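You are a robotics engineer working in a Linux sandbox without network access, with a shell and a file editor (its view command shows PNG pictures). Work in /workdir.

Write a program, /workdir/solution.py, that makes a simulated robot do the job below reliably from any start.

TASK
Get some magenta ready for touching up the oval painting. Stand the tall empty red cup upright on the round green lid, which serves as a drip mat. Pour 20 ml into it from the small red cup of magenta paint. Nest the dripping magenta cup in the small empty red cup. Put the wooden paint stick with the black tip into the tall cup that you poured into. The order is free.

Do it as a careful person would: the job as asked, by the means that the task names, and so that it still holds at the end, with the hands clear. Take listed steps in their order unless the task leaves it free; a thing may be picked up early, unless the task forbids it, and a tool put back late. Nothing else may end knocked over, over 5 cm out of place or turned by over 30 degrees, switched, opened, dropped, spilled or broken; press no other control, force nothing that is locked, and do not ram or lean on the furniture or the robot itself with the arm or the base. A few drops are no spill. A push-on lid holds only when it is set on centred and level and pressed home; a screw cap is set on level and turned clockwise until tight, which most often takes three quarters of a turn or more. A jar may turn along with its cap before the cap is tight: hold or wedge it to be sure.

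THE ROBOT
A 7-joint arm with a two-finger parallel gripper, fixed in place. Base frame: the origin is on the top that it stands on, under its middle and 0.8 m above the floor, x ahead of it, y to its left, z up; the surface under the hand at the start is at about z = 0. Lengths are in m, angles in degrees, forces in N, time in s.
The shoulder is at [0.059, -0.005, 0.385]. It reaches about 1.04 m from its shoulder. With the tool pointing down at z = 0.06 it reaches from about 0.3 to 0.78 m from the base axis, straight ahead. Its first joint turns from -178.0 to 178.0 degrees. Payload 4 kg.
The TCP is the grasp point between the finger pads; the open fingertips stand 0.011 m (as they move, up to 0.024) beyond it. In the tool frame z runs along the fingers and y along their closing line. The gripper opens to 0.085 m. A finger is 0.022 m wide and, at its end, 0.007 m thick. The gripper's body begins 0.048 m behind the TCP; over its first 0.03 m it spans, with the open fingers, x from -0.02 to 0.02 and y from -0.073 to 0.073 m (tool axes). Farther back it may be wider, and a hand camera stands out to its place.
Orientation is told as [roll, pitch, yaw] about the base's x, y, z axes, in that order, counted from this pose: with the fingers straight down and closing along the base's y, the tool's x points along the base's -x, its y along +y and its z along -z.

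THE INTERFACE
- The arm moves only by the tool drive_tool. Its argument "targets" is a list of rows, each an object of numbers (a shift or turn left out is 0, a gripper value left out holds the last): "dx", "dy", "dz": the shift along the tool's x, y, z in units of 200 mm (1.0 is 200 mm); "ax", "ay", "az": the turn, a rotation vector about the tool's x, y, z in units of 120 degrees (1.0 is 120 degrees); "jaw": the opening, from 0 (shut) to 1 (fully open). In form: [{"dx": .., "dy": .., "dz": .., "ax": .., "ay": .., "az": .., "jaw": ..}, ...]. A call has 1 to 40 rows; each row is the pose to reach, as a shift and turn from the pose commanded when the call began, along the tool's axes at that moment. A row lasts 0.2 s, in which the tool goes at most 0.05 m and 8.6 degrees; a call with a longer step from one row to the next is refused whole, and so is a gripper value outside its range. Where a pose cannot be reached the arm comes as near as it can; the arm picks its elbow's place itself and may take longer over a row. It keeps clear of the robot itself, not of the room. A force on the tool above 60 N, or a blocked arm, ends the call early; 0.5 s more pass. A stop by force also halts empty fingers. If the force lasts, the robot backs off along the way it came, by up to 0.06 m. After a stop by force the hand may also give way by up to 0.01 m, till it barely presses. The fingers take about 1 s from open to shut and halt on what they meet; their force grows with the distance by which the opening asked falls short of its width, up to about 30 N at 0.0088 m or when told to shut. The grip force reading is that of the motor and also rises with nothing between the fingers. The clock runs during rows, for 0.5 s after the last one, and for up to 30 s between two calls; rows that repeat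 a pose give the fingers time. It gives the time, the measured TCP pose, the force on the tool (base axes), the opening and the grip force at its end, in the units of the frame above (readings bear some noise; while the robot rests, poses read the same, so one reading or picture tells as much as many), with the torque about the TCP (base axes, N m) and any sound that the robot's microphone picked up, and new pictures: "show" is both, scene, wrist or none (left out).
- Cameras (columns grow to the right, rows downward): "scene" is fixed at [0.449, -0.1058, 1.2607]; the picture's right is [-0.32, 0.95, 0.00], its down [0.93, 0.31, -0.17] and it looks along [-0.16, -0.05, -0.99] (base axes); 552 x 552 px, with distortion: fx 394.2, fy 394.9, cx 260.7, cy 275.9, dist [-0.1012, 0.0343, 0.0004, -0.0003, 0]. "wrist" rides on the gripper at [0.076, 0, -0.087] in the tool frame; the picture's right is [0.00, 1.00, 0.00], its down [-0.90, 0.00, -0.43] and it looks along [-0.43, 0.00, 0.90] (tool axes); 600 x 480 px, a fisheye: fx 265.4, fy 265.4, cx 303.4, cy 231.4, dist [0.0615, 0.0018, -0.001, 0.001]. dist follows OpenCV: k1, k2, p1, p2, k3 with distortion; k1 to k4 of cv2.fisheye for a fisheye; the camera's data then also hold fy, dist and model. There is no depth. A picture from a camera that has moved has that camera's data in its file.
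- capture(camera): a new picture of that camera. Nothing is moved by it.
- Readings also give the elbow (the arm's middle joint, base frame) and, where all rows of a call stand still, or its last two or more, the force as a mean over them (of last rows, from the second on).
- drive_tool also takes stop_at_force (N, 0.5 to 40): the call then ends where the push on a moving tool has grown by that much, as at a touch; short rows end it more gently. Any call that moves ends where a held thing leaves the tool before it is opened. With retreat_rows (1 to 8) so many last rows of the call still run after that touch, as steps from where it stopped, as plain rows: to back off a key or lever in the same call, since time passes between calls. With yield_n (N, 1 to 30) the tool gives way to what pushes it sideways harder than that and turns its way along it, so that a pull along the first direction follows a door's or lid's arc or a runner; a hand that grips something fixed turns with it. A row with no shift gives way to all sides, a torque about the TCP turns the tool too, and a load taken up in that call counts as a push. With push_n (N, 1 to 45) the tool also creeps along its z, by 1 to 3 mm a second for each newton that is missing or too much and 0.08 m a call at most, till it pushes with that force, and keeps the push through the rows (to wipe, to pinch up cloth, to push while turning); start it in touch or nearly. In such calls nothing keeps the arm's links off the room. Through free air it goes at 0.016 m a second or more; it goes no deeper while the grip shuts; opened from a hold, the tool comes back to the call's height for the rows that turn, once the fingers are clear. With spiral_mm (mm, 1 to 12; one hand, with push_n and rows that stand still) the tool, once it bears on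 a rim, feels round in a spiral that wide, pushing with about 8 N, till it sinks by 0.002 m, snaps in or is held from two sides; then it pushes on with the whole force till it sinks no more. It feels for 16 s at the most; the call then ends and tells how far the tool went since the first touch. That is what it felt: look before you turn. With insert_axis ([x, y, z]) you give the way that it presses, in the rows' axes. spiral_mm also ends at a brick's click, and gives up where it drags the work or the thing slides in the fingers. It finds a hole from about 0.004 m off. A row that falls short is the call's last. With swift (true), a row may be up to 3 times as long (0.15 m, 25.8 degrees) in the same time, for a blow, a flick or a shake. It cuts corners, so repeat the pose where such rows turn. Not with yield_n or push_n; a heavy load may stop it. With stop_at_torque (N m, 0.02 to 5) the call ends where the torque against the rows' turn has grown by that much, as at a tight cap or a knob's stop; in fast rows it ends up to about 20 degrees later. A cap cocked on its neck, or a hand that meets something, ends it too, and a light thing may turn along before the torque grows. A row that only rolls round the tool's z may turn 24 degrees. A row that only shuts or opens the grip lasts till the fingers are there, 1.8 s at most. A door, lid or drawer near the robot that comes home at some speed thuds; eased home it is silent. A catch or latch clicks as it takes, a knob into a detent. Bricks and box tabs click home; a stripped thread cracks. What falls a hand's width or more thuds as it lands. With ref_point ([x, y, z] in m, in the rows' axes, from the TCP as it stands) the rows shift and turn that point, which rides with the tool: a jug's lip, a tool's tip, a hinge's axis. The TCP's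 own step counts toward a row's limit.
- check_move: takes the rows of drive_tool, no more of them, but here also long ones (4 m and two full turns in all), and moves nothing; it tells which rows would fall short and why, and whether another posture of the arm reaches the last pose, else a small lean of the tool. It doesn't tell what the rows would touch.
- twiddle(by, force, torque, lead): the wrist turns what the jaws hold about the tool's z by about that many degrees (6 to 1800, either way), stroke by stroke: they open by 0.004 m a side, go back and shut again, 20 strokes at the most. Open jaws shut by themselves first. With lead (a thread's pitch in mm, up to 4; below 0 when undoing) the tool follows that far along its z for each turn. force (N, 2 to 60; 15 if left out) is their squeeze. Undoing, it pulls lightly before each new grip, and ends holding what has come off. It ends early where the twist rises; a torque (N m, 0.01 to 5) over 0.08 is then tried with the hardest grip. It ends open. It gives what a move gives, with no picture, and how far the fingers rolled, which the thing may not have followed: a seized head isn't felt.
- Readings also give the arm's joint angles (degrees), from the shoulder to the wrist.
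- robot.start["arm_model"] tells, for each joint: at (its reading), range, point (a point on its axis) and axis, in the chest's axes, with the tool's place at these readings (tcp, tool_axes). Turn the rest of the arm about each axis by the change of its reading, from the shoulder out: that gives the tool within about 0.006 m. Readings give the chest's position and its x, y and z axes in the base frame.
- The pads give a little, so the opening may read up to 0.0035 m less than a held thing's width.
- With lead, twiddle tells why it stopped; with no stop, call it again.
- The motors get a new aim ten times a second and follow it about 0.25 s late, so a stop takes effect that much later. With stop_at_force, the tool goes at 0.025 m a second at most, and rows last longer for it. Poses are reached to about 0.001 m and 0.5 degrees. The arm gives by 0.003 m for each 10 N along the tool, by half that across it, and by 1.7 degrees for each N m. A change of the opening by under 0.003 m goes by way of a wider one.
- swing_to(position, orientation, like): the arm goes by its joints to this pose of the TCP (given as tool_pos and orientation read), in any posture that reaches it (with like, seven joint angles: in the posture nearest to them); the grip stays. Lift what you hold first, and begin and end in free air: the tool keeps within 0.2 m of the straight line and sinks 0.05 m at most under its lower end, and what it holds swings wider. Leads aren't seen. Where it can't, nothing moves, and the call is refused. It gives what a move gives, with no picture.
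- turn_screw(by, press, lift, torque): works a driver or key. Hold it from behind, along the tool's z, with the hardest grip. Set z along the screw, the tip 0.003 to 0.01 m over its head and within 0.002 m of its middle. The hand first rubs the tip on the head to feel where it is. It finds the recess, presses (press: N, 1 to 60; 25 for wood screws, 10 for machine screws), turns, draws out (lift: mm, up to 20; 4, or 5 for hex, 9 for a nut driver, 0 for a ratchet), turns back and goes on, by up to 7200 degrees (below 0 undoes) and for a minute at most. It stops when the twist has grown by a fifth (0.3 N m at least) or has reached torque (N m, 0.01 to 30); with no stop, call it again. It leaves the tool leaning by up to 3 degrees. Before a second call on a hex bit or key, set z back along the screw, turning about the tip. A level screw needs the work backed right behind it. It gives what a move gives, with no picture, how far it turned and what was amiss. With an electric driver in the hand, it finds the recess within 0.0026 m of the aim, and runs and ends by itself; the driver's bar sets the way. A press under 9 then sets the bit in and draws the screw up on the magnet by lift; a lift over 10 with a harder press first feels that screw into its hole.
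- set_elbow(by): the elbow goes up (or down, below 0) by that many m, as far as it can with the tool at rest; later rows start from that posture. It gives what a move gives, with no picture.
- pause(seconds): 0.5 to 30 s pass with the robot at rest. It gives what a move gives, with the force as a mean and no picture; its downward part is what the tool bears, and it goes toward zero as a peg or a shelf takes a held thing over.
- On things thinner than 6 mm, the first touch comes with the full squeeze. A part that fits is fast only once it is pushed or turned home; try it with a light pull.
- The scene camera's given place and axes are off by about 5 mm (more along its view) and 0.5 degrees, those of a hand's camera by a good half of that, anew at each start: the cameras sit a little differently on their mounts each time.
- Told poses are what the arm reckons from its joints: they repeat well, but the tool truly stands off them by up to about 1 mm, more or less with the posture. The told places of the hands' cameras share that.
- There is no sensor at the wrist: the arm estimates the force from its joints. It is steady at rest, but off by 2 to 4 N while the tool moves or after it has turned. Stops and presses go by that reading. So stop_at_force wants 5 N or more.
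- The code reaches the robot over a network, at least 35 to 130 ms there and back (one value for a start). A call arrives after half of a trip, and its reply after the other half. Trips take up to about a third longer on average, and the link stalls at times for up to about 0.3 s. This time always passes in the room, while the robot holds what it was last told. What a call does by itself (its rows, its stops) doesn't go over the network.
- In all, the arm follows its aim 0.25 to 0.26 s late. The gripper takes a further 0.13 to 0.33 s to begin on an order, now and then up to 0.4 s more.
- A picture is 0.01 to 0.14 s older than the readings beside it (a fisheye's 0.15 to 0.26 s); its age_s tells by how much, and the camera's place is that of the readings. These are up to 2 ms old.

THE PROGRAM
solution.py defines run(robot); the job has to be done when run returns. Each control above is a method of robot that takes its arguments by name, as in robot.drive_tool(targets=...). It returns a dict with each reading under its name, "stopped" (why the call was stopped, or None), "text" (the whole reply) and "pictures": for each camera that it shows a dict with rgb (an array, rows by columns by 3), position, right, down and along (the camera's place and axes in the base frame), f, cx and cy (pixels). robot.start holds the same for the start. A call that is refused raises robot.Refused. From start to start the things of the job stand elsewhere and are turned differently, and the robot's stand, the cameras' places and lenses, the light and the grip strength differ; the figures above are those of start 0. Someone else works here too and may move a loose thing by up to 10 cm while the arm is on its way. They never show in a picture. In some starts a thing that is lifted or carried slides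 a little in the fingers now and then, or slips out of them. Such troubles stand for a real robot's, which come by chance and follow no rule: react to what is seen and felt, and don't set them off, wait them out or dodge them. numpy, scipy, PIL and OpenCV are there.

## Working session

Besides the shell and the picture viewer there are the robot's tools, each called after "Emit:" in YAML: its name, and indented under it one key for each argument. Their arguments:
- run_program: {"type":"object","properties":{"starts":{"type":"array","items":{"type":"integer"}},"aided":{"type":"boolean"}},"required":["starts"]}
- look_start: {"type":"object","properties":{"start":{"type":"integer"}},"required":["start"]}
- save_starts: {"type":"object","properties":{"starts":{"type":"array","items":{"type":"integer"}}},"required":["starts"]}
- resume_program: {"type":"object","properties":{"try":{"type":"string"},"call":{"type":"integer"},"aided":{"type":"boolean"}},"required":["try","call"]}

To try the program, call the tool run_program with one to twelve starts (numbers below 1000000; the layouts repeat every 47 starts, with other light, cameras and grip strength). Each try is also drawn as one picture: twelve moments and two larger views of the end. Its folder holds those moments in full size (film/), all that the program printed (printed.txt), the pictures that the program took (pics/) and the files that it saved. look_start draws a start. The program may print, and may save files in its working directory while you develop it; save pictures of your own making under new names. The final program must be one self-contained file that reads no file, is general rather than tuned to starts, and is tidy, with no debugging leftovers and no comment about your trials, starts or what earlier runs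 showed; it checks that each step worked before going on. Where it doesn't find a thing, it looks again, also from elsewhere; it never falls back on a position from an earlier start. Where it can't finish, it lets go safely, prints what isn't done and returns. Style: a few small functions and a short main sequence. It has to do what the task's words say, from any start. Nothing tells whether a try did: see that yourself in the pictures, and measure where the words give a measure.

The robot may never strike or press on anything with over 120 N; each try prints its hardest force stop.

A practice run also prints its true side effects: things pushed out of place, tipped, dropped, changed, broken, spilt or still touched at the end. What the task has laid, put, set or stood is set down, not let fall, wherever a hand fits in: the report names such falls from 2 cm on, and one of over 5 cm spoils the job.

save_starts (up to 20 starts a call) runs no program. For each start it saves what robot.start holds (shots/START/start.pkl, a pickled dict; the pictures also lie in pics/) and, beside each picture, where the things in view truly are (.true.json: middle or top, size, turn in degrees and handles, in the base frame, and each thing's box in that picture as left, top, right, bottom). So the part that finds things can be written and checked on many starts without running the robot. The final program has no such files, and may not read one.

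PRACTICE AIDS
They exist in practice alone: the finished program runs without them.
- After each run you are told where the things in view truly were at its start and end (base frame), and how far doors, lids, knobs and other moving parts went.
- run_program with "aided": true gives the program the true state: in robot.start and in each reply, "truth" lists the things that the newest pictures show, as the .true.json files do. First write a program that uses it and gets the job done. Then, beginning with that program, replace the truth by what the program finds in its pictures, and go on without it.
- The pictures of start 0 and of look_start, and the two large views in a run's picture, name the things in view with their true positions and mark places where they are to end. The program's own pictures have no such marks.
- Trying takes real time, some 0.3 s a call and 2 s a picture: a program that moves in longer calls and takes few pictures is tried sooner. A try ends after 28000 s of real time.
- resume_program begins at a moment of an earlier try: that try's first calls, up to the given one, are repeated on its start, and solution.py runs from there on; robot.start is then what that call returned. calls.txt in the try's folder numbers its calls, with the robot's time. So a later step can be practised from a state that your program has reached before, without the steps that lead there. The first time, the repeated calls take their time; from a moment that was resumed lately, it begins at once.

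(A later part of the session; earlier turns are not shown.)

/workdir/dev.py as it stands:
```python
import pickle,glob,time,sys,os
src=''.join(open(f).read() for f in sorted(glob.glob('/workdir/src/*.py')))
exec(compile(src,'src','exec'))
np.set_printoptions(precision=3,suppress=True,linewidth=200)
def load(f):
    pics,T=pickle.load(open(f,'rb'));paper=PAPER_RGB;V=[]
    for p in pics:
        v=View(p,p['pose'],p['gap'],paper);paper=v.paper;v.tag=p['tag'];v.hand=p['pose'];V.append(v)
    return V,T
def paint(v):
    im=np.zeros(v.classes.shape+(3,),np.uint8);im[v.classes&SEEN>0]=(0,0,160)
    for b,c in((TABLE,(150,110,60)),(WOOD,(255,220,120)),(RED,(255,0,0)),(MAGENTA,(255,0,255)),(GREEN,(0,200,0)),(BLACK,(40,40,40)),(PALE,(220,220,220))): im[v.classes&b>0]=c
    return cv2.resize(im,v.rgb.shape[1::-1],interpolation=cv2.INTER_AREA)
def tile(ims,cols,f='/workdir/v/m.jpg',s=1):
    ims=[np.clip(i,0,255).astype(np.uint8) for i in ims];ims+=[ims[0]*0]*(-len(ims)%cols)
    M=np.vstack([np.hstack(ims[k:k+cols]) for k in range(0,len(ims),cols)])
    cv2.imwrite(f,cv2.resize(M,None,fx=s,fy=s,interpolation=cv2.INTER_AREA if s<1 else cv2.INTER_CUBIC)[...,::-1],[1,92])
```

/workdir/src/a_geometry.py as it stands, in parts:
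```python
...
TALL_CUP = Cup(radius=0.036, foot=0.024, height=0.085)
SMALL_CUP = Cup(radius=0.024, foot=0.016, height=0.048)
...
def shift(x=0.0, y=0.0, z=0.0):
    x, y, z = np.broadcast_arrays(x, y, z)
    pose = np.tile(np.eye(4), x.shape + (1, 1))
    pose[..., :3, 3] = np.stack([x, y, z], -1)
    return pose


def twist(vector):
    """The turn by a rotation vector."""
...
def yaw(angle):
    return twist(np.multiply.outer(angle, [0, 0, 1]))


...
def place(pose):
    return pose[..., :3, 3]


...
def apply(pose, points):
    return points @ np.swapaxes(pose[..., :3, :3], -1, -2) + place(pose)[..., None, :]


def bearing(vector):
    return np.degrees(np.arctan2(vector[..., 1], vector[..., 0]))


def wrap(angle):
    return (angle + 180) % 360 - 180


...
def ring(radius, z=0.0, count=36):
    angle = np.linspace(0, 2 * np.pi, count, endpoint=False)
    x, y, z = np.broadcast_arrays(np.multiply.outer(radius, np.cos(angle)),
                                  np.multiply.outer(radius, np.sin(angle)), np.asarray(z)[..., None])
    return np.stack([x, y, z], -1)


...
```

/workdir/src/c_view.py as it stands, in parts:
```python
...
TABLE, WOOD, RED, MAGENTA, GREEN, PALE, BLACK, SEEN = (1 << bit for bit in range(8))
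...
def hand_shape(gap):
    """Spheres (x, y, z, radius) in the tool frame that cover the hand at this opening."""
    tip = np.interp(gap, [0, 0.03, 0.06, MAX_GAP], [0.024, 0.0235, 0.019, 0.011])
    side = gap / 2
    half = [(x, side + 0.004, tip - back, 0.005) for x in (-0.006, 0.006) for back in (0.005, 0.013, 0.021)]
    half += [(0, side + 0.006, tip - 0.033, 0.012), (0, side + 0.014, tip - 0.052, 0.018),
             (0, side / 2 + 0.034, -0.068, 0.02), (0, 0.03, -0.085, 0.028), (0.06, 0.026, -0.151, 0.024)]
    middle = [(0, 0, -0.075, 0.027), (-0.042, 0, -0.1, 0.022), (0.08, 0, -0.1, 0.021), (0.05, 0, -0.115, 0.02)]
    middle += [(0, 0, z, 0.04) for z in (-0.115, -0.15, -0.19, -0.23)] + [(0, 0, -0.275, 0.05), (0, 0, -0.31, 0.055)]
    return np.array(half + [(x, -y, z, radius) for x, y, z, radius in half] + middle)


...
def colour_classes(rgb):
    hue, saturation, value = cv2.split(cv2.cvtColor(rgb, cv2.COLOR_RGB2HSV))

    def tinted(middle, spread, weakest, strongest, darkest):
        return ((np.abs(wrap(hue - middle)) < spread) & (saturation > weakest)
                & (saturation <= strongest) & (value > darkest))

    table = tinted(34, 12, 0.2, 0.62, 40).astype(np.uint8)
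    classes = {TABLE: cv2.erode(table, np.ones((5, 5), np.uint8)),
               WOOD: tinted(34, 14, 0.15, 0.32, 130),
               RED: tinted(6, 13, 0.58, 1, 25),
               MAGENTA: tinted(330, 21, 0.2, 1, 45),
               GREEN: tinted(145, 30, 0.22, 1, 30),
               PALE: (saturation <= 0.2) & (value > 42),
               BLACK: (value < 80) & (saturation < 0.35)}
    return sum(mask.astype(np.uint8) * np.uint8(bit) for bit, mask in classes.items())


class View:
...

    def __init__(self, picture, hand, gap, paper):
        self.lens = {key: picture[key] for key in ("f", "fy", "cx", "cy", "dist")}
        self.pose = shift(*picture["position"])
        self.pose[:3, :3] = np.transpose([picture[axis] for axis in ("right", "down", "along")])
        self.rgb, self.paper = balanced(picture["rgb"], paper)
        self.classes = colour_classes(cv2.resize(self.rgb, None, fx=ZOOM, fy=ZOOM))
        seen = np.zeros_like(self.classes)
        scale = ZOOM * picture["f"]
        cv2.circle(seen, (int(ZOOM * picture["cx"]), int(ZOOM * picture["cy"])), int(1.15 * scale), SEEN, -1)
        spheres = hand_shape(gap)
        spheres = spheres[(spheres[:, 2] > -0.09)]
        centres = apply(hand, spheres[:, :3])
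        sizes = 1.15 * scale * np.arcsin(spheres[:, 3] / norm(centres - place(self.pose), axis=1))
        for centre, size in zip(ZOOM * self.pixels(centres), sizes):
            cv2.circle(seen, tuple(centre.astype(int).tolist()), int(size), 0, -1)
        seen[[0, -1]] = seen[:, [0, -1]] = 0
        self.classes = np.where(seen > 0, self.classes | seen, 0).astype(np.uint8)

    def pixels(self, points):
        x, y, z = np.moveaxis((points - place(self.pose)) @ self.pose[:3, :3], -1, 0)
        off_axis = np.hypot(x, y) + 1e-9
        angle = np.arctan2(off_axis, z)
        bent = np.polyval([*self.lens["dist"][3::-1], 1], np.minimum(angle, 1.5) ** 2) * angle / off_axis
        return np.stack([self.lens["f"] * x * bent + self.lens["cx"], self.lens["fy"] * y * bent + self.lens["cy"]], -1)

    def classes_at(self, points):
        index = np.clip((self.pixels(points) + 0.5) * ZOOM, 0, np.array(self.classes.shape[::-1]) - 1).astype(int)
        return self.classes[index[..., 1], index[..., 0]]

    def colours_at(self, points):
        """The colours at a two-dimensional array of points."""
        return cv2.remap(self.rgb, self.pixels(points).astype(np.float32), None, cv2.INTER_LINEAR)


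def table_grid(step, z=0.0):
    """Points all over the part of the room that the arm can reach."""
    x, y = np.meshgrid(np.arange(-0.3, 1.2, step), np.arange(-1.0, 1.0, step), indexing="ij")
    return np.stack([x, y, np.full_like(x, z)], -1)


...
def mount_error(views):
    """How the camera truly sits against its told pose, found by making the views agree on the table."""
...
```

View /workdir/v/m.jpg

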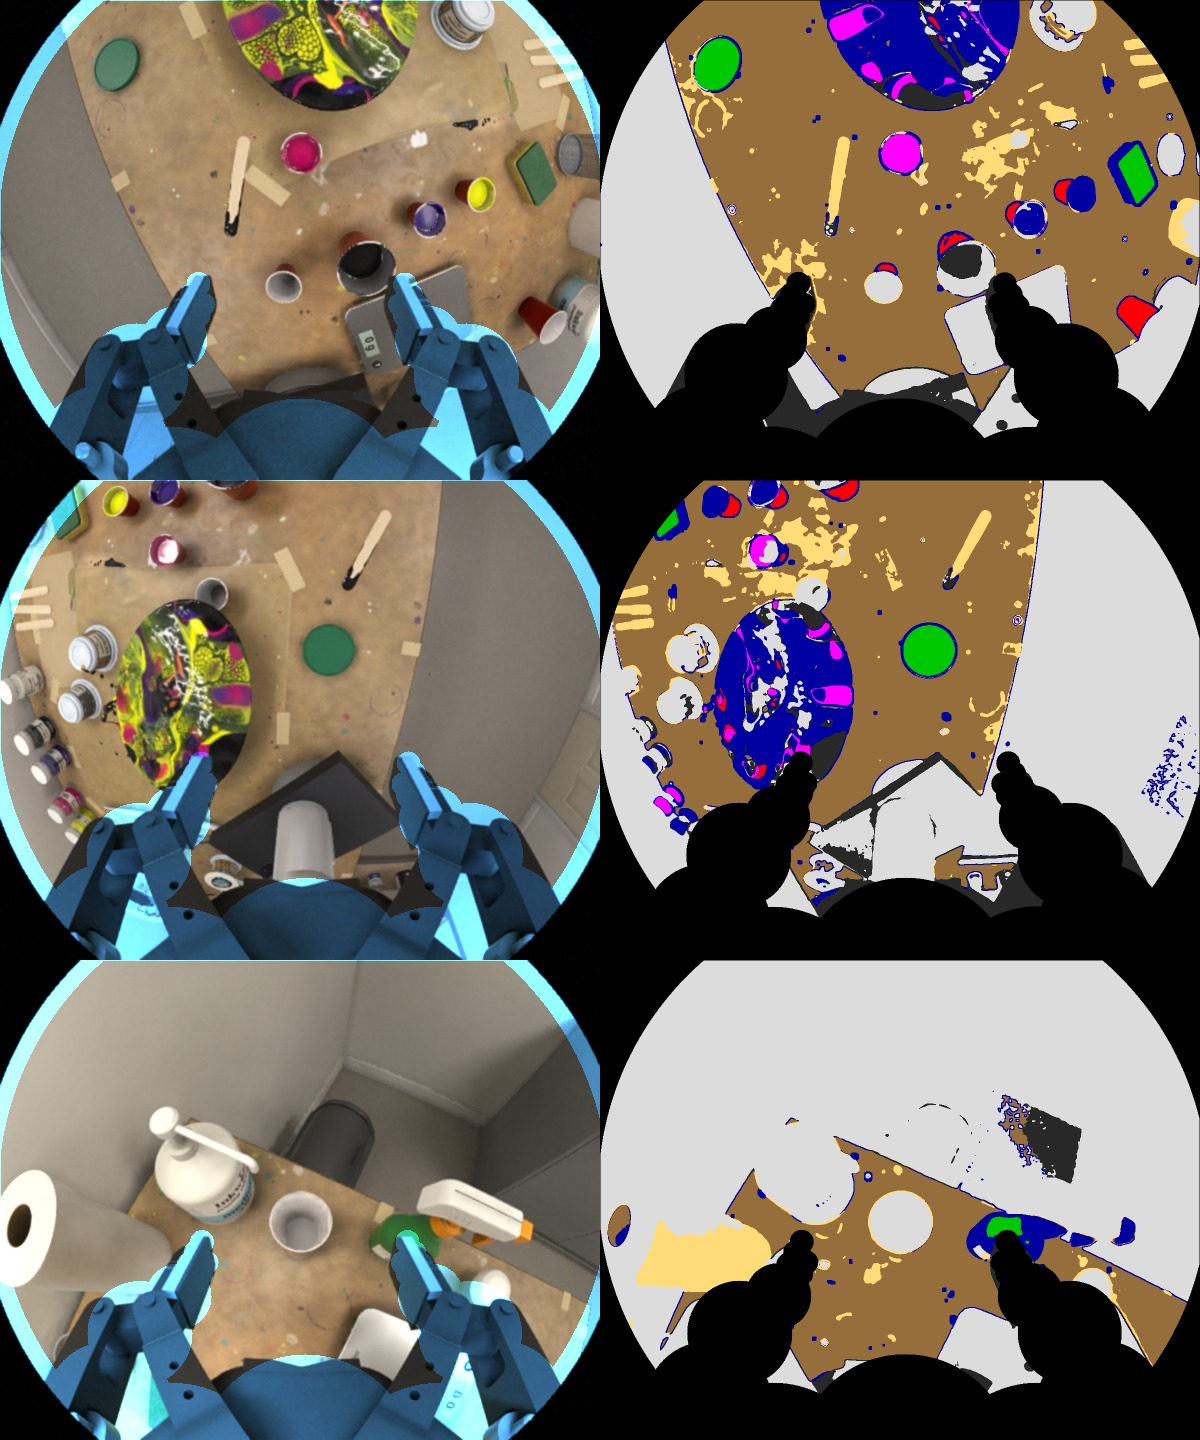

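```bash
cd /workdir && python3 - <<'EOF'
s=open('src/c_view.py').read()
s=s.replace("table = tinted(34, 12, 0.2, 0.62, 40)","table = tinted(34, 13, 0.26, 0.62, 40)")
s=s.replace("(0, side / 2 + 0.034, -0.068, 0.02), (0, 0.03, -0.085, 0.028), (0.06, 0.026, -0.151, 0.024)]",
"(0, side / 2 + 0.034, -0.068, 0.02), (0, side / 2 + 0.012, -0.066, 0.023),\n             (0, 0.03, -0.085, 0.028), (0.06, 0.026, -0.151, 0.024)]")
s=s.replace("def __init__(self, picture, hand, gap, paper):","def __init__(self, picture, hand, gap, paper, mount):")
s=s.replace("""for axis in ("right", "down", "along")])
""","""for axis in ("right", "down", "along")])
        self.pose = self.pose @ mount
""")
open('src/c_view.py','w').write(s)
s=open('dev.py').read()
s=s.replace("def load(f):","def load(f,mount=None):\n    if mount is None: mount=mount_error(load(f,np.eye(4))[0][:15])").replace("p['gap'],paper)","p['gap'],paper,mount)")
open('dev.py','w').write(s)
EOF
cat > src/d_find.py <<'EOF'


# ---------------------------------------------------------------- finding things

Patch = namedtuple("Patch", "points classes wanted enough")
Thing = namedtuple("Thing", "name patches cup height angles")

PAINTING_AXES = np.array([0.1935, 0.125])
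PAINTING_TOP, PAINTING_UNDERSIDE = 0.066, 0.06
LID_RADIUS, LID_HEIGHT = 0.0445, 0.01
STICK_TIP, STICK_END = 0.012, -0.138
EDGE_STEPS = np.array([0.001, 0.002, 0.0035])


def outline_patches(outline, classes):
    """Just inside outline(margin) the classes are seen, just outside they are not."""
    return [Patch(np.concatenate([outline(side * step) for step in EDGE_STEPS]), classes, side < 0, 1)
            for side in (-1, 1)]


def rim_patches(cup, classes):
    return outline_patches(lambda margin: ring(cup.radius + margin, cup.height), classes)


def cup_patches(cup, inside):
    return [Patch(ring(0.8 * cup.foot, 0.2 * cup.height, 5), RED, True, 0.2),
            Patch(ring(cup.radius * np.array([0.2, 0.5]), cup.height, 8).reshape(-1, 3), inside, True, 0.9),
            *rim_patches(cup, inside | PALE)]


def stick_outline(margin):
    half = 0.009 + margin
    sides = [(x, y, 0.002) for x in np.linspace(STICK_END + 0.012, 0, 14) for y in (-half, half)]
    ends = [(x, y, 0.002) for x in (STICK_END - margin, STICK_TIP + margin) for y in (-0.002, 0, 0.002)]
    return np.array(sides + ends)


def painting_outline(margin, count=60):
    return ring(1.0, PAINTING_TOP - 0.002, count) * [*(PAINTING_AXES + margin), 1]


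TALL = Thing("tall cup", cup_patches(TALL_CUP, PALE), TALL_CUP, TALL_CUP.height, [0])
SPARE = Thing("small empty cup", cup_patches(SMALL_CUP, PALE), SMALL_CUP, SMALL_CUP.height, [0])
PAINT = Thing("magenta cup", cup_patches(SMALL_CUP, MAGENTA), SMALL_CUP, SMALL_CUP.height, [0])
LID = Thing("green lid", [Patch(ring(0.02, LID_HEIGHT, 5), GREEN, True, 1),
                          *outline_patches(lambda margin: ring(LID_RADIUS + 1.5 * margin, LID_HEIGHT), GREEN)],
            None, LID_HEIGHT, [0])
STICK = Thing("paint stick", [Patch(ring(0.003, 0.002, 4), BLACK, True, 0.5),
                              Patch(place(shift(np.linspace(STICK_END + 0.01, -0.04, 7), 0, 0.002)), WOOD, True, 0.9),
                              *outline_patches(stick_outline, WOOD | BLACK | PALE)],
              None, 0.002, np.arange(0, 360, 5))
PAINTING = Thing("painting", [Patch(ring(0.07, PAINTING_TOP, 8), TABLE | WOOD | PALE, False, 0.7),
                              *outline_patches(lambda margin: painting_outline(4 * margin), TABLE | WOOD)],
                 None, PAINTING_TOP, np.arange(0, 180, 10))
PAINTING.patches[1:] = [patch._replace(wanted=not patch.wanted) for patch in PAINTING.patches[1:]]


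def over_painting(points, painting, margin=0.0):
    local = (points[..., :2] - place(painting)[:2]) @ painting[:2, :2]
    return norm(local / (PAINTING_AXES + margin), axis=-1) < 1


def agreement(views, patches, poses, painting=None, floor=0.0):
    """How well (0 to 1) the views bear out a thing at each pose; poses that sink to floor are given up."""
    scores = np.ones(len(poses))
    for patch in patches:
        alive = np.flatnonzero(scores > floor)
        points = apply(poses[alive], patch.points)
        seen_count, right_count = np.full(len(alive), 0.1 * len(patch.points)), 0
        for view in views:
            classes = view.classes_at(points)
            seen = classes & SEEN > 0
            if painting is not None:
                camera = place(view.pose)
                part = (camera[2] - PAINTING_TOP) / (camera[2] - points[..., 2:])
                seen &= (part[..., 0] > 1) | ~over_painting(camera + part * (points - camera), painting, 0.003)
            seen_count += seen.sum(axis=1)
            right_count += (seen & ((classes & patch.classes > 0) == patch.wanted)).sum(axis=1)
        scores[alive] *= np.minimum(right_count / seen_count / patch.enough, 1)
    return scores


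def refine(views, patches, pose, spread, painting=None, rounds=8):
    """The pose near this one that fits best, and its score; spread is the doubt in its shift and turn."""
    random = np.random.default_rng(0)
    free = np.count_nonzero(spread)
    middle, scatter = np.zeros(6), np.diag(np.square(spread))
    for _ in range(rounds):
        trials = random.multivariate_normal(middle, scatter, 15 * free ** 2)
        scores = agreement(views, patches, pose @ shift(*trials.T[:3]) @ twist(trials[:, 3:]), painting)
        best = trials[np.argsort(scores)[-len(trials) // 7:]]
        middle, scatter = best.mean(axis=0), 0.15 * scatter + np.cov(best.T)
    pose = pose @ shift(*middle[:3]) @ twist(middle[3:])
    return pose, agreement(views, patches, pose[None], painting)[0]


def search(views, thing, spots, painting=None):
    """The best pose for a thing at about one of the spots, and its score."""
    poses = shift(*spots.T)
    poses = poses[agreement(views, thing.patches[:1], poses, painting) > 0.5]
    poses = (poses[:, None] @ yaw(np.array(thing.angles))).reshape(-1, 4, 4)
    scores = agreement(views, thing.patches, poses, painting, floor=0.2)
    spread = [0.004, 0.004, 0, 0, 0, 3 * (len(thing.angles) > 1)]
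    fits = [(None, 0.0)]
    while len(fits) < 4 and len(poses) and scores.max() > 0.5 * fits[-1][1]:
        best = poses[scores.argmax()]
        fits.append(refine(views, thing.patches, best, spread, painting))
        scores[norm(place(poses) - place(best), axis=1) < 0.04] = 0
    return max(fits, key=lambda fit: fit[1])
EOF
cat > t4.py <<'EOF'
from dev import *
N={'mixing cup':TALL,'spare paint cup':SPARE,'cup of magenta paint':PAINT,'tub lid':LID,'paint stick':STICK}
def err(pose,t,n):
    if pose is None: return 'none'
    if n=='paint stick': return '%s %.1f'%(np.round(1e3*(place(pose@shift(-.063))[:2]-t['centre'][:2]),1),wrap(bearing(pose[:3,0])-t['yaw']-90))
    if n=='oval painting': return '%s %.1f'%(np.round(1e3*(place(pose)[:2]-t['centre'][:2]),1),wrap(2*(bearing(pose[:3,0])-t['yaw']))/2)
    return np.round(1e3*(place(pose)[:2]-t['centre'][:2]),1)
if __name__=='__main__':
  for f in sorted(glob.glob(sys.argv[1])):
    V,T=load(f);t=time.time()
    P,s=search(V[:10],PAINTING,table_grid(.025).reshape(-1,3));print(f,'painting %.2f'%s,err(P,T['oval painting'],'oval painting'),'%.1fs'%(time.time()-t))
    G=table_grid(.008).reshape(-1,3)
    for n,th in N.items():
        t=time.time();p,s=search(V[:10],th,G,P);t=time.time()-t
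        far=G[norm(G[:,:2]-(T[n]['centre'][:2]),axis=1)>(.12 if th is STICK else .04)]
        p2,s2=search(V[:10],th,far,P)
        v=[v for v in V if v.tag==n];p3,s3=search(v,th,G[norm(G[:,:2]-(T[n]['centre'][:2]),axis=1)<.15],P) if v else (None,0)
        print('   %-20s %.2f %s %.1fs | rival %.2f %s | single %.2f %s'%(n,s,err(p,T[n],n),t,s2,None if p2 is None else place(p2)[:2],s3,err(p3,T[n],n)))
EOF
python3 t4.py 'runs/018_*/pics.pkl'
```

```text
runs/018_start0/pics.pkl painting 0.68 [-2.6  0.6] -1.6 3.6s
   mixing cup           0.41 [0.4 0.2] 0.9s | rival 0.15 [ 0.293 -0.176] | single 0.00 none
   spare paint cup      0.69 [-0.9 -1.3] 0.7s | rival 0.24 [-0.016 -0.512] | single 0.19 [  -4.4 -105.7]
   cup of magenta paint 0.81 [-2.1 -1.2] 1.1s | rival 0.01 [ 0.327 -0.274] | single 0.00 none
   tub lid              0.66 [-5.  -0.8] 0.7s | rival 0.30 [ 0.301 -0.541] | single 0.75 [-1.  -0.9]
   paint stick          0.78 [-1.2 -1.6] 0.3 19.6s | rival 0.08 [ 1.078 -0.988] | single 0.78 [-0.2 -1.9] 0.3
runs/018_start10/pics.pkl painting 0.64 [ 1.8 -3.7] -0.3 3.0s
   mixing cup           0.55 [-2.1 -2.5] 0.8s | rival 0.23 [0.52  0.041] | single 0.00 none
   spare paint cup      0.70 [ 0.  -3.2] 0.8s | rival 0.26 [0.518 0.038] | single 0.00 none
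   cup of magenta paint 0.75 [ 0.  -1.6] 0.8s | rival 0.02 [0.3   0.295] | single 0.03 [  51.  -131.5]
   tub lid              0.52 [ 5.8 -3.3] 0.8s | rival 0.26 [0.004 0.734] | single 0.62 [ 1.3 -2.1]
   paint stick          0.32 [ 0.2 -0.9] -1.1 40.1s | rival 0.05 [-0.203  0.482] | single 0.61 [ 0.4 -2.1] -0.1
runs/018_start26/pics.pkl painting 0.76 [ 0.7 -0.5] -0.2 2.1s
   mixing cup           0.51 [0.2 1.5] 0.7s | rival 0.24 [0.2   0.922] | single 0.00 none
   spare paint cup      0.55 [-1.1  0.4] 0.8s | rival 0.26 [ 0.421 -0.498] | single 0.20 [138.9  59.6]
   cup of magenta paint 0.72 [-1.  -1.3] 0.7s | rival 0.02 [0.258 0.852] | single 0.00 none
   tub lid              0.26 [ 498.3 -445.6] 1.0s | rival 0.26 [ 0.53  -0.192] | single 0.00 none
   paint stick          0.33 [ 2.  -2.2] 3.3 25.6s | rival 0.10 [0.522 0.185] | single 0.72 [-0.9 -0.5] 0.7
runs/018_start35/pics.pkl painting 0.76 [2.4 1.6] 0.4 2.6s
   mixing cup           0.38 [1.8 4.2] 1.7s | rival 0.33 [ 0.187 -0.494] | single 0.00 none
   spare paint cup      0.52 [ 0.5 -2.1] 0.8s | rival 0.25 [ 0.171 -0.536] | single 0.16 [ 102.7 -102.6]
   cup of magenta paint 0.69 [-0.   0.7] 0.7s | rival 0.05 [0.199 0.552] | single 0.01 [ -99.  -110.6]
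   tub lid              0.69 [2.9 1. ] 0.7s | rival 0.25 [ 0.533 -0.494] | single 0.65 [1.8 1.3]
   paint stick          0.58 [ 2.  -1.5] -0.0 35.0s | rival 0.23 [-0.171 -0.901] | single 0.77 [ 2.2 -0.2] 0.3
runs/018_start38/pics.pkl painting 0.76 [-0.3  1.4] -0.5 2.1s
   mixing cup           0.43 [-426.9   18.1] 1.2s | rival 0.43 [ 0.55  -0.288] | single 0.00 none
   spare paint cup      0.52 [-0.2 -1.3] 0.7s | rival 0.19 [-0.197  0.489] | single 0.00 none
   cup of magenta paint 0.63 [-1.9  1.7] 0.7s | rival 0.06 [-0.154  0.465] | single 0.00 none
   tub lid              0.63 [0.8 2.1] 0.6s | rival 0.28 [ 0.808 -0.045] | single 0.72 [-0.   1.2]
   paint stick          0.61 [0.8 1.1] 0.0 28.7s | rival 0.09 [-0.224  0.597] | single 0.80 [0.5 1.4] 0.1
runs/018_start8/pics.pkl painting 0.80 [ 1.2 -0.6] -0.0 1.6s
   mixing cup           0.59 [ 1.5 -2.2] 1.0s | rival 0.45 [ 0.551 -0.291] | single 0.00 none
   spare paint cup      0.61 [ 1.8 -0.1] 0.8s | rival 0.16 [ 0.932 -0.257] | single 0.00 none
   cup of magenta paint 0.75 [ 0.  -1.3] 0.7s | rival 0.12 [-0.17   0.462] | single 0.01 [  63.8 -120.2]
   tub lid              0.64 [ 1.  -0.2] 0.7s | rival 0.25 [ 0.808 -0.05 ] | single 0.70 [ 0.1 -0.9]
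   paint stick          0.67 [ 0.5 -1.5] -0.4 28.0s | rival 0.02 [0.002 0.998] | single 0.76 [ 0.7 -1.6] -0.1
```

```bash
cd /workdir && cat > t5.py <<'EOF'
from dev import *
def crops(V,c,h=45,k=3):
    out=[]
    for v in V:
        if v.classes_at(np.array([c]))[0]&SEEN:
            u=v.pixels(np.array(c));a=cv2.getRectSubPix(v.rgb,(2*h,2*h),tuple(map(float,u)));out.append(cv2.resize(a,None,fx=k,fy=k,interpolation=cv2.INTER_CUBIC))
    return out
if __name__=='__main__':
    V,T=load('runs/018_start38/pics.pkl',np.eye(4))
    a=crops(V,T['cup of black paint']['centre'],33)[:9];b=crops(V,T['mixing cup']['centre'],33)[:4]
    V,T=load('runs/018_start26/pics.pkl',np.eye(4))
    tile(a+b+crops(V,T['mixing cup']['centre'],33)[:5],6,'v/a.jpg')
    tile([V[3].rgb,V[4].rgb],2,'v/b.jpg')
    A,B=cv2.imread('v/a.jpg'),cv2.imread('v/b.jpg');cv2.imwrite('v/m.jpg',np.vstack([A,B[:,:A.shape[1]]]))
EOF
python3 t5.py
```

```text
(no output)
```

View /workdir/v/m.jpg

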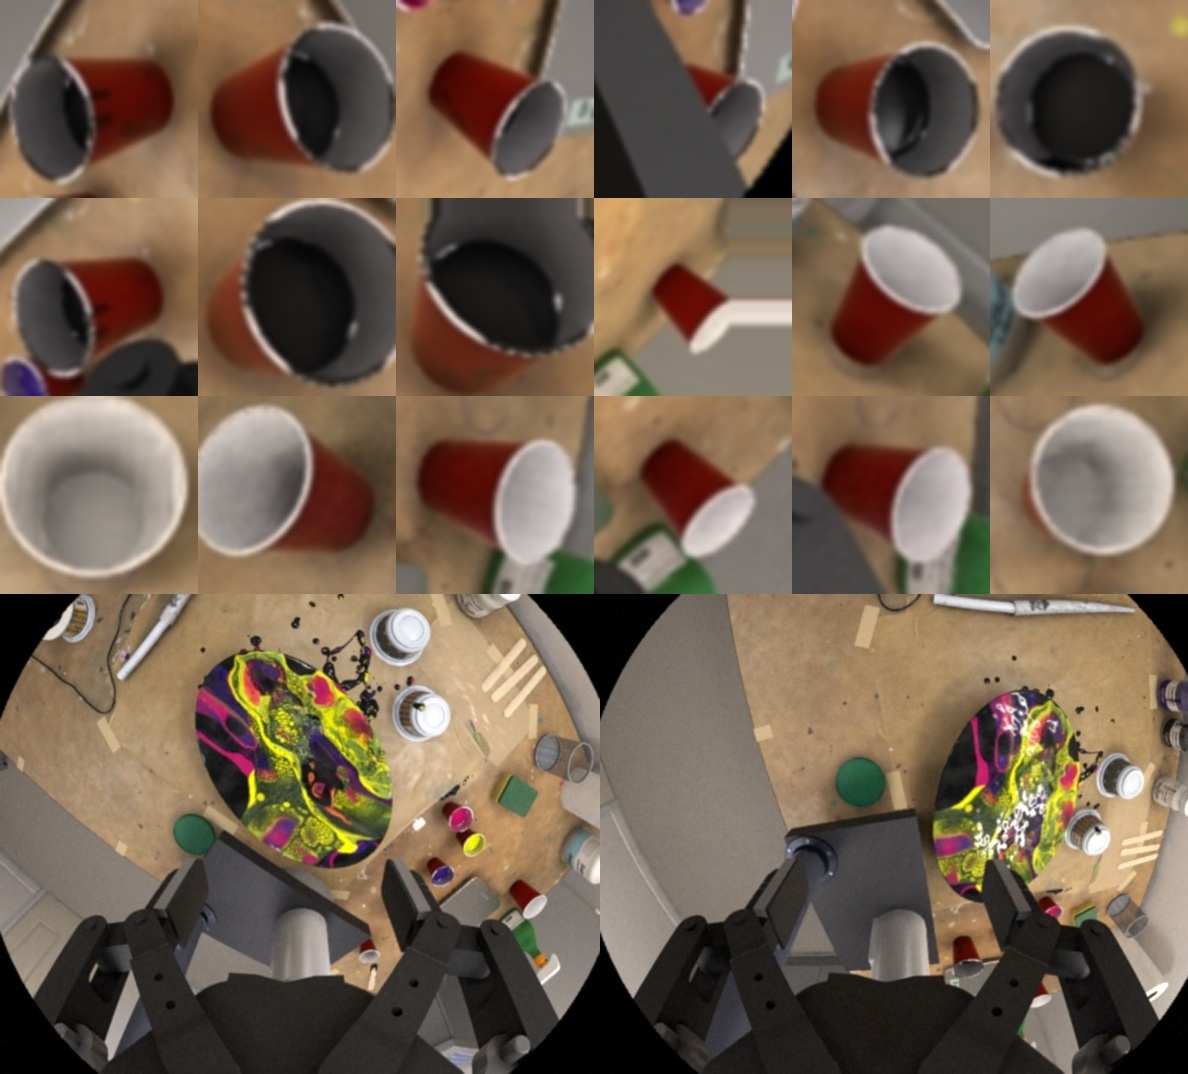

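```bash
cd /workdir && cat > src/d_find.py <<'EOF'


# ---------------------------------------------------------------- finding things

Patch = namedtuple("Patch", "points classes wanted enough")
Thing = namedtuple("Thing", "name signs outline angles radius height")

PAINTING_AXES = np.array([0.1935, 0.125])
PAINTING_TOP = 0.066
LID_RADIUS, LID_HEIGHT = 0.0445, 0.01
STICK_TIP, STICK_END = 0.012, -0.138
EDGE_STEPS = (0.001, 0.002, 0.0035)


def edge_patches(outline, classes, inside=True):
    """The classes are seen on one side of outline(margin) and not on the other."""
    return [Patch(np.concatenate([outline(side * step) for step in EDGE_STEPS]), classes, (side < 0) == inside, 1)
            for side in (-1, 1)]


def cup_thing(name, cup, inside, *more_signs):
    signs = [Patch(ring(0.8 * cup.foot, 0.2 * cup.height, 5), RED, True, 0.1),
             Patch(ring(0.4 * cup.radius, cup.height, 7), inside, True, 0.8), *more_signs]
    outline = edge_patches(lambda margin: ring(cup.radius + margin, cup.height), inside | PALE)
    return Thing(name, signs, outline, [0], cup.radius, cup.height)


def stick_outline(margin):
    half = 0.009 + margin
    sides = [(x, y, 0.002) for x in np.linspace(STICK_END + 0.012, 0, 14) for y in (-half, half)]
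    ends = [(x, y, 0.002) for x in (STICK_END - margin, STICK_TIP + margin) for y in (-0.002, 0, 0.002)]
    return np.array(sides + ends)


def painting_outline(margin, count=60):
    return ring(1.0, PAINTING_TOP - 0.002, count) * [*(PAINTING_AXES + margin), 1]


TALL = cup_thing("tall cup", TALL_CUP, PALE, Patch(ring(0.012, 0.06, 7), BLACK, False, 1))
SPARE = cup_thing("small empty cup", SMALL_CUP, PALE)
PAINT = cup_thing("magenta cup", SMALL_CUP, MAGENTA)
LID = Thing("green lid", [Patch(ring(radius, LID_HEIGHT, 5), GREEN, True, 0.9) for radius in (0.015, 0.033)],
            edge_patches(lambda margin: ring(LID_RADIUS + 1.5 * margin, LID_HEIGHT), GREEN), [0], LID_RADIUS, LID_HEIGHT)
STICK = Thing("paint stick", [Patch(ring(0.003, 0.002, 4), BLACK, True, 0.5),
                              Patch(ring(0.022, 0.002, 8), TABLE | WOOD, True, 0.6),
                              Patch(place(shift(np.linspace(STICK_END + 0.01, -0.04, 7), 0, 0.002)), WOOD, True, 0.9)],
              edge_patches(stick_outline, WOOD | BLACK | PALE), np.arange(0, 360, 5), 0.009, 0.002)
PAINTING = Thing("painting", [Patch(ring(radius, PAINTING_TOP, 8), TABLE | WOOD | PALE, False, 0.7) for radius in (0.05, 0.1)],
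                 edge_patches(lambda margin: painting_outline(2.5 * margin), TABLE | WOOD, inside=False),
                 np.arange(0, 180, 10), None, PAINTING_TOP)


def over_painting(points, painting, margin=0.0):
    local = (points[..., :2] - place(painting)[:2]) @ painting[:2, :2]
    return norm(local / (PAINTING_AXES + margin), axis=-1) < 1


def agreement(views, patches, poses, painting=None, floor=0.0):
    """How well (0 to 1) the views, the steep ones most, bear out a thing at each pose."""
    scores = np.ones(len(poses))
    for patch in patches:
        alive = np.flatnonzero(scores > floor)
        points = apply(poses[alive], patch.points)
        seen_share, right_share = np.full(len(alive), 0.01), 0
        for view in views:
            camera = place(view.pose)
            classes = view.classes_at(points)
            seen = classes & SEEN > 0
            if painting is not None:
                part = (camera[2] - PAINTING_TOP) / (camera[2] - points[..., 2:])
                seen &= (part[..., 0] > 1) | ~over_painting(camera + part * (points - camera), painting, 0.003)
            sight = camera - place(poses)[alive]
            weight = (sight[:, 2] / norm(sight, axis=1)) ** 4
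            seen_share += weight * seen.mean(axis=1)
            right_share += weight * (seen & ((classes & patch.classes > 0) == patch.wanted)).mean(axis=1)
        scores[alive] *= np.minimum(right_share / seen_share / patch.enough, 1)
    return scores


def refine(views, patches, pose, spread, painting=None):
    """The pose near this one that fits best, and its score; spread is the doubt in its shift and turn."""
    random = np.random.default_rng(0)
    middle, scatter = np.zeros(6), np.diag(np.square(spread))
    for _ in range(8):
        trials = random.multivariate_normal(middle, scatter, 15 * np.count_nonzero(spread) ** 2)
        scores = agreement(views, patches, pose @ shift(*trials.T[:3]) @ twist(trials[:, 3:]), painting)
        best = trials[np.argsort(scores)[-len(trials) // 7:]]
        middle, scatter = best.mean(axis=0), 0.15 * scatter + np.cov(best.T)
    pose = pose @ shift(*middle[:3]) @ twist(middle[3:])
    return pose, agreement(views, patches, pose[None], painting)[0]


def search(views, thing, spots, painting=None):
    """The best pose for a thing at about one of the spots, and its score. Its first two signs are round."""
    poses = shift(*spots.T)
    poses = poses[agreement(views, thing.signs[:2], poses, painting, floor=0.4) > 0.4]
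    poses = (poses[:, None] @ yaw(np.array(thing.angles))).reshape(-1, 4, 4)
    scores = agreement(views, (thing.signs + thing.outline)[::1], poses, painting, floor=0.15)
    spread = [0.004, 0.004, 0, 0, 0, 3 * (len(thing.angles) > 1)]
    fits = [(None, 0.0)]
    while len(fits) < 4 and len(poses) and scores.max() > 0.4 * fits[-1][1]:
        best = poses[scores.argmax()]
        fits.append(refine(views, thing.signs + thing.outline, best, spread, painting))
        scores[norm(place(poses) - place(best), axis=1) < 0.04] = 0
    return max(fits, key=lambda fit: fit[1])
EOF
cat > src/e_map.py <<'EOF'


# ---------------------------------------------------------------- free space

class Clutter:
    """Whatever stands on the table, as the cells that no view has seen the table paper through."""

    CELL = 0.01

    def __init__(self, views):
        self.cells = table_grid(self.CELL)[:, :, None] + np.outer(np.arange(0.005, 0.27, self.CELL), [0, 0, 1])
        self.solid = np.ones(self.cells.shape[:3], bool)
        paper = sum(view.classes_at(self.cells[:, :, 0]) & TABLE for view in views) >= 2
        parts, _ = ndimage.label(ndimage.binary_opening(paper))
        main = parts == np.bincount(parts[parts > 0]).argmax()
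        self.table = cv2.fillConvexPoly(np.zeros(main.shape, np.uint8), cv2.convexHull(np.argwhere(main.T)), 1) > 0
        self.solid &= ndimage.binary_dilation(self.table, iterations=5)[..., None]
        for view in views:
            self.carve(view)

    def carve(self, view):
        self.solid[self.solid] = view.classes_at(self.cells[self.solid]) & TABLE == 0

    def on_table(self, points):
        index = np.round((points[..., :2] - self.cells[0, 0, 0, :2]) / self.CELL).astype(int)
        return ndimage.binary_dilation(self.table, iterations=3)[tuple(np.clip(index, 0, np.array(self.table.shape) - 1).T)]

    def erase(self, is_known):
        self.solid[self.solid] = ~is_known(self.cells[self.solid])

    def surface(self):
        """The outer cells of what rests on the table."""
        feet = self.solid[..., :2].all(axis=-1) & ndimage.binary_erosion(self.table, iterations=2)
        reach = self.solid & (ndimage.distance_transform_edt(~feet) <= 7)[..., None]
        roots = np.zeros_like(reach)
        roots[..., 0] = feet
        standing = ndimage.binary_propagation(roots, np.ones((3, 3, 3)), mask=reach)
        return self.cells[standing & ~ndimage.binary_erosion(standing)]
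EOF
python3 - <<'EOF'
s=open('/workdir/t4.py').read()
s=s.replace("G=table_grid(.008).reshape(-1,3)","C=Clutter(V[:10]);G=table_grid(.008).reshape(-1,3);G=G[C.on_table(G)]")
s=s.replace("search(v,th,G[","search(v,th._replace(signs=th.signs[1:]) if th in(TALL,SPARE,PAINT) else th,G[").replace("th in(TALL,SPARE,PAINT)","'cup' in n")
s+='''    for v in V[10:]: C.carve(v)
    C.erase(lambda p:over_painting(p,P,.012))
    S=C.surface();H=np.zeros(C.table.shape);ij=np.round((S[:,:2]-C.cells[0,0,0,:2])/.01).astype(int);np.maximum.at(H,tuple(ij.T),S[:,2])
    im=cv2.applyColorMap((H/.27*255).astype(np.uint8),cv2.COLORMAP_TURBO)[...,::-1].copy();im[(H==0)]=255;im[(H==0)&~C.table]=180
    im=cv2.resize(im,None,fx=3,fy=3,interpolation=cv2.INTER_NEAREST)
    for n,t in T.items(): cv2.circle(im,(int((t['centre'][1]+1.005)*300),int((t['centre'][0]+.305)*300)),int(min(t.get('size',[0,0])[:2])*150),(255,0,255) if n in N else (0,0,0),1)
    ims.append(im)
  tile(ims,3)
'''
s=s.replace("if __name__=='__main__':","if __name__=='__main__':\n  ims=[]")
open('/workdir/t4.py','w').write(s)
EOF
python3 t4.py 'runs/018_*/pics.pkl'
```

```text
runs/018_start0/pics.pkl painting 0.69 [-2.2  0.1] -0.7 1.8s
   mixing cup           0.45 [0.4 0.3] 0.5s | rival 0.23 [ 0.013 -0.532] | single 0.49 [1.7 0.2]
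   spare paint cup      0.70 [-0.8 -1.2] 1.2s | rival 0.31 [ 0.025 -0.489] | single 0.65 [-0.3 -2.5]
   cup of magenta paint 0.85 [-2.1 -1.2] 0.4s | rival 0.00 None | single 0.87 [-1.  -0.9]
   tub lid              0.77 [-4.  -0.7] 0.7s | rival 0.31 [ 0.309 -0.543] | single 0.98 [-1.1 -0.9]
   paint stick          0.80 [-0.9 -1.6] 0.2 2.4s | rival 0.10 [ 0.638 -0.423] | single 0.90 [-0.1 -2. ] 0.3
runs/018_start10/pics.pkl painting 0.67 [ 2.7 -1. ] -0.2 1.8s
   mixing cup           0.54 [-2.6 -0.9] 0.5s | rival 0.28 [0.497 0.012] | single 0.45 [2.4 0.7]
   spare paint cup      0.76 [-0.6 -3. ] 0.5s | rival 0.30 [0.49  0.053] | single 0.88 [-0.3 -1.9]
   cup of magenta paint 0.81 [ 0.  -1.3] 0.4s | rival 0.00 None | single 0.87 [ 0.4 -2.1]
   tub lid              0.66 [ 5.  -2.1] 0.4s | rival 0.26 [0.524 0.311] | single 0.81 [ 1.3 -2.1]
   paint stick          0.58 [ 0.6 -1.4] -0.2 3.4s | rival 0.20 [0.696 0.754] | single 0.74 [ 0.5 -2. ] -0.2
runs/018_start26/pics.pkl painting 0.72 [0.8 0.3] 0.4 2.1s
   mixing cup           0.53 [-2.   1.1] 1.1s | rival 0.26 [ 0.415 -0.491] | single 0.57 [-1.3 -1.3]
   spare paint cup      0.64 [ 1.  -0.5] 1.5s | rival 0.29 [ 0.423 -0.485] | single 0.56 [0.  0.4]
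   cup of magenta paint 0.73 [-0.4 -0.6] 0.6s | rival 0.00 None | single 0.55 [-1.6 -1.6]
   tub lid              0.57 [1.3 0.1] 1.0s | rival 0.26 [ 0.534 -0.19 ] | single 0.00 none
   paint stick          0.38 [ 2.1 -2.4] 3.3 7.3s | rival 0.25 [0.364 0.606] | single 0.88 [-0.9 -0.6] 0.8
runs/018_start35/pics.pkl painting 0.71 [3.3 0.8] 1.3 2.2s
   mixing cup           0.45 [1.8 4.1] 0.9s | rival 0.20 [ 0.444 -0.814] | single 0.69 [-1.   1.8]
   spare paint cup      0.63 [ 0.4 -0.3] 1.2s | rival 0.29 [ 0.484 -0.816] | single 0.60 [2.1 1.4]
   cup of magenta paint 0.76 [0.3 0.7] 0.5s | rival 0.10 [0.227 0.52 ] | single 0.57 [ 2.9 -1.4]
   tub lid              0.82 [2.9 0.8] 0.5s | rival 0.30 [ 0.535 -0.493] | single 0.89 [1.8 1.3]
   paint stick          0.64 [ 2. -1.] -0.2 4.7s | rival 0.24 [ 0.764 -0.317] | single 0.89 [ 2.1 -0.2] 0.5
runs/018_start38/pics.pkl painting 0.70 [-0.2  3.4] 0.6 2.6s
   mixing cup           0.36 [-2.3  4.7] 1.3s | rival 0.24 [ 0.974 -0.27 ] | single 0.71 [-0.1  0.8]
   spare paint cup      0.41 [-2.5 -2.2] 1.2s | rival 0.28 [ 1.006 -0.301] | single 0.77 [ 0.1 -1.2]
   cup of magenta paint 0.69 [-1.6  1.7] 0.5s | rival 0.00 None | single 0.69 [-1.6  0.3]
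   tub lid              0.76 [1.1 1.2] 0.5s | rival 0.28 [ 0.798 -0.046] | single 0.94 [-0.   1.2]
   paint stick          0.71 [0.8 1. ] 0.0 6.2s | rival 0.22 [0.474 0.123] | single 0.94 [0.5 1.4] 0.1
runs/018_start8/pics.pkl painting 0.78 [ 1.8 -1. ] -0.1 1.8s
   mixing cup           0.65 [-0.3 -2.3] 0.6s | rival 0.21 [0.414 0.584] | single 0.62 [ 0.4 -0.6]
   spare paint cup      0.64 [1.6 0.2] 1.2s | rival 0.30 [ 0.892 -0.227] | single 0.67 [-0.4 -1. ]
   cup of magenta paint 0.81 [ 0.6 -1.1] 0.5s | rival 0.00 None | single 0.85 [ 0.3 -1.2]
   tub lid              0.74 [ 1.4 -1.4] 0.5s | rival 0.30 [ 0.804 -0.041] | single 0.91 [ 0.  -0.7]
   paint stick          0.71 [ 0.6 -1.6] 0.1 4.9s | rival 0.25 [0.47  0.203] | single 0.91 [ 0.8 -1.7] -0.1
```

View /workdir/v/m.jpg

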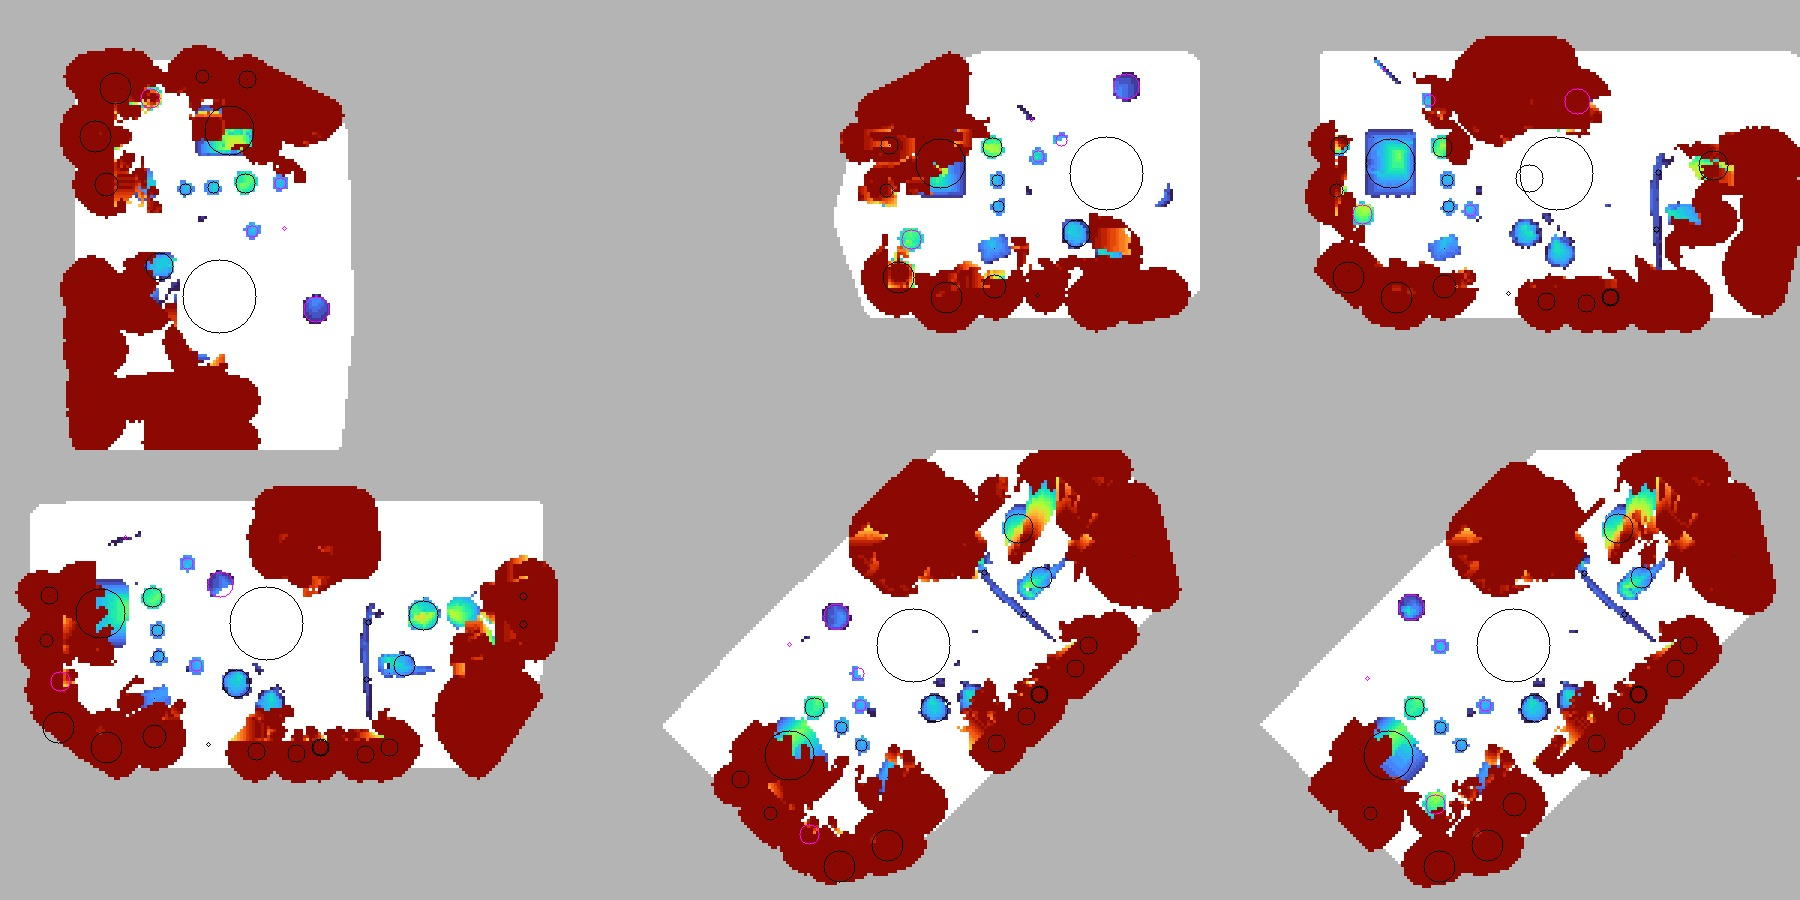

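```bash
cd /workdir && cat > t6.py <<'EOF'
from dev import *
ims=[]
for s,ks in((26,(2,3,4)),(38,(0,2,4))):
    V,T=load(f'runs/018_start{s}/pics.pkl')
    u=np.arange(-.3,.3,.0012);X,Y=np.meshgrid(u,u,indexing='ij')
    for k in ks:
        im=np.clip(V[k].colours_at(np.dstack([X,Y,X*0+.1]))*1.5,0,255).astype(np.uint8)
        for g in np.arange(-.3,.3,.1):
            i=int((g+.3)/.0012);im[i,::6]=(0,255,255);im[::6,i]=(0,255,255)
        ims.append(im)
tile(ims,3)
EOF
python3 t6.py
```

```text
(no output)
```

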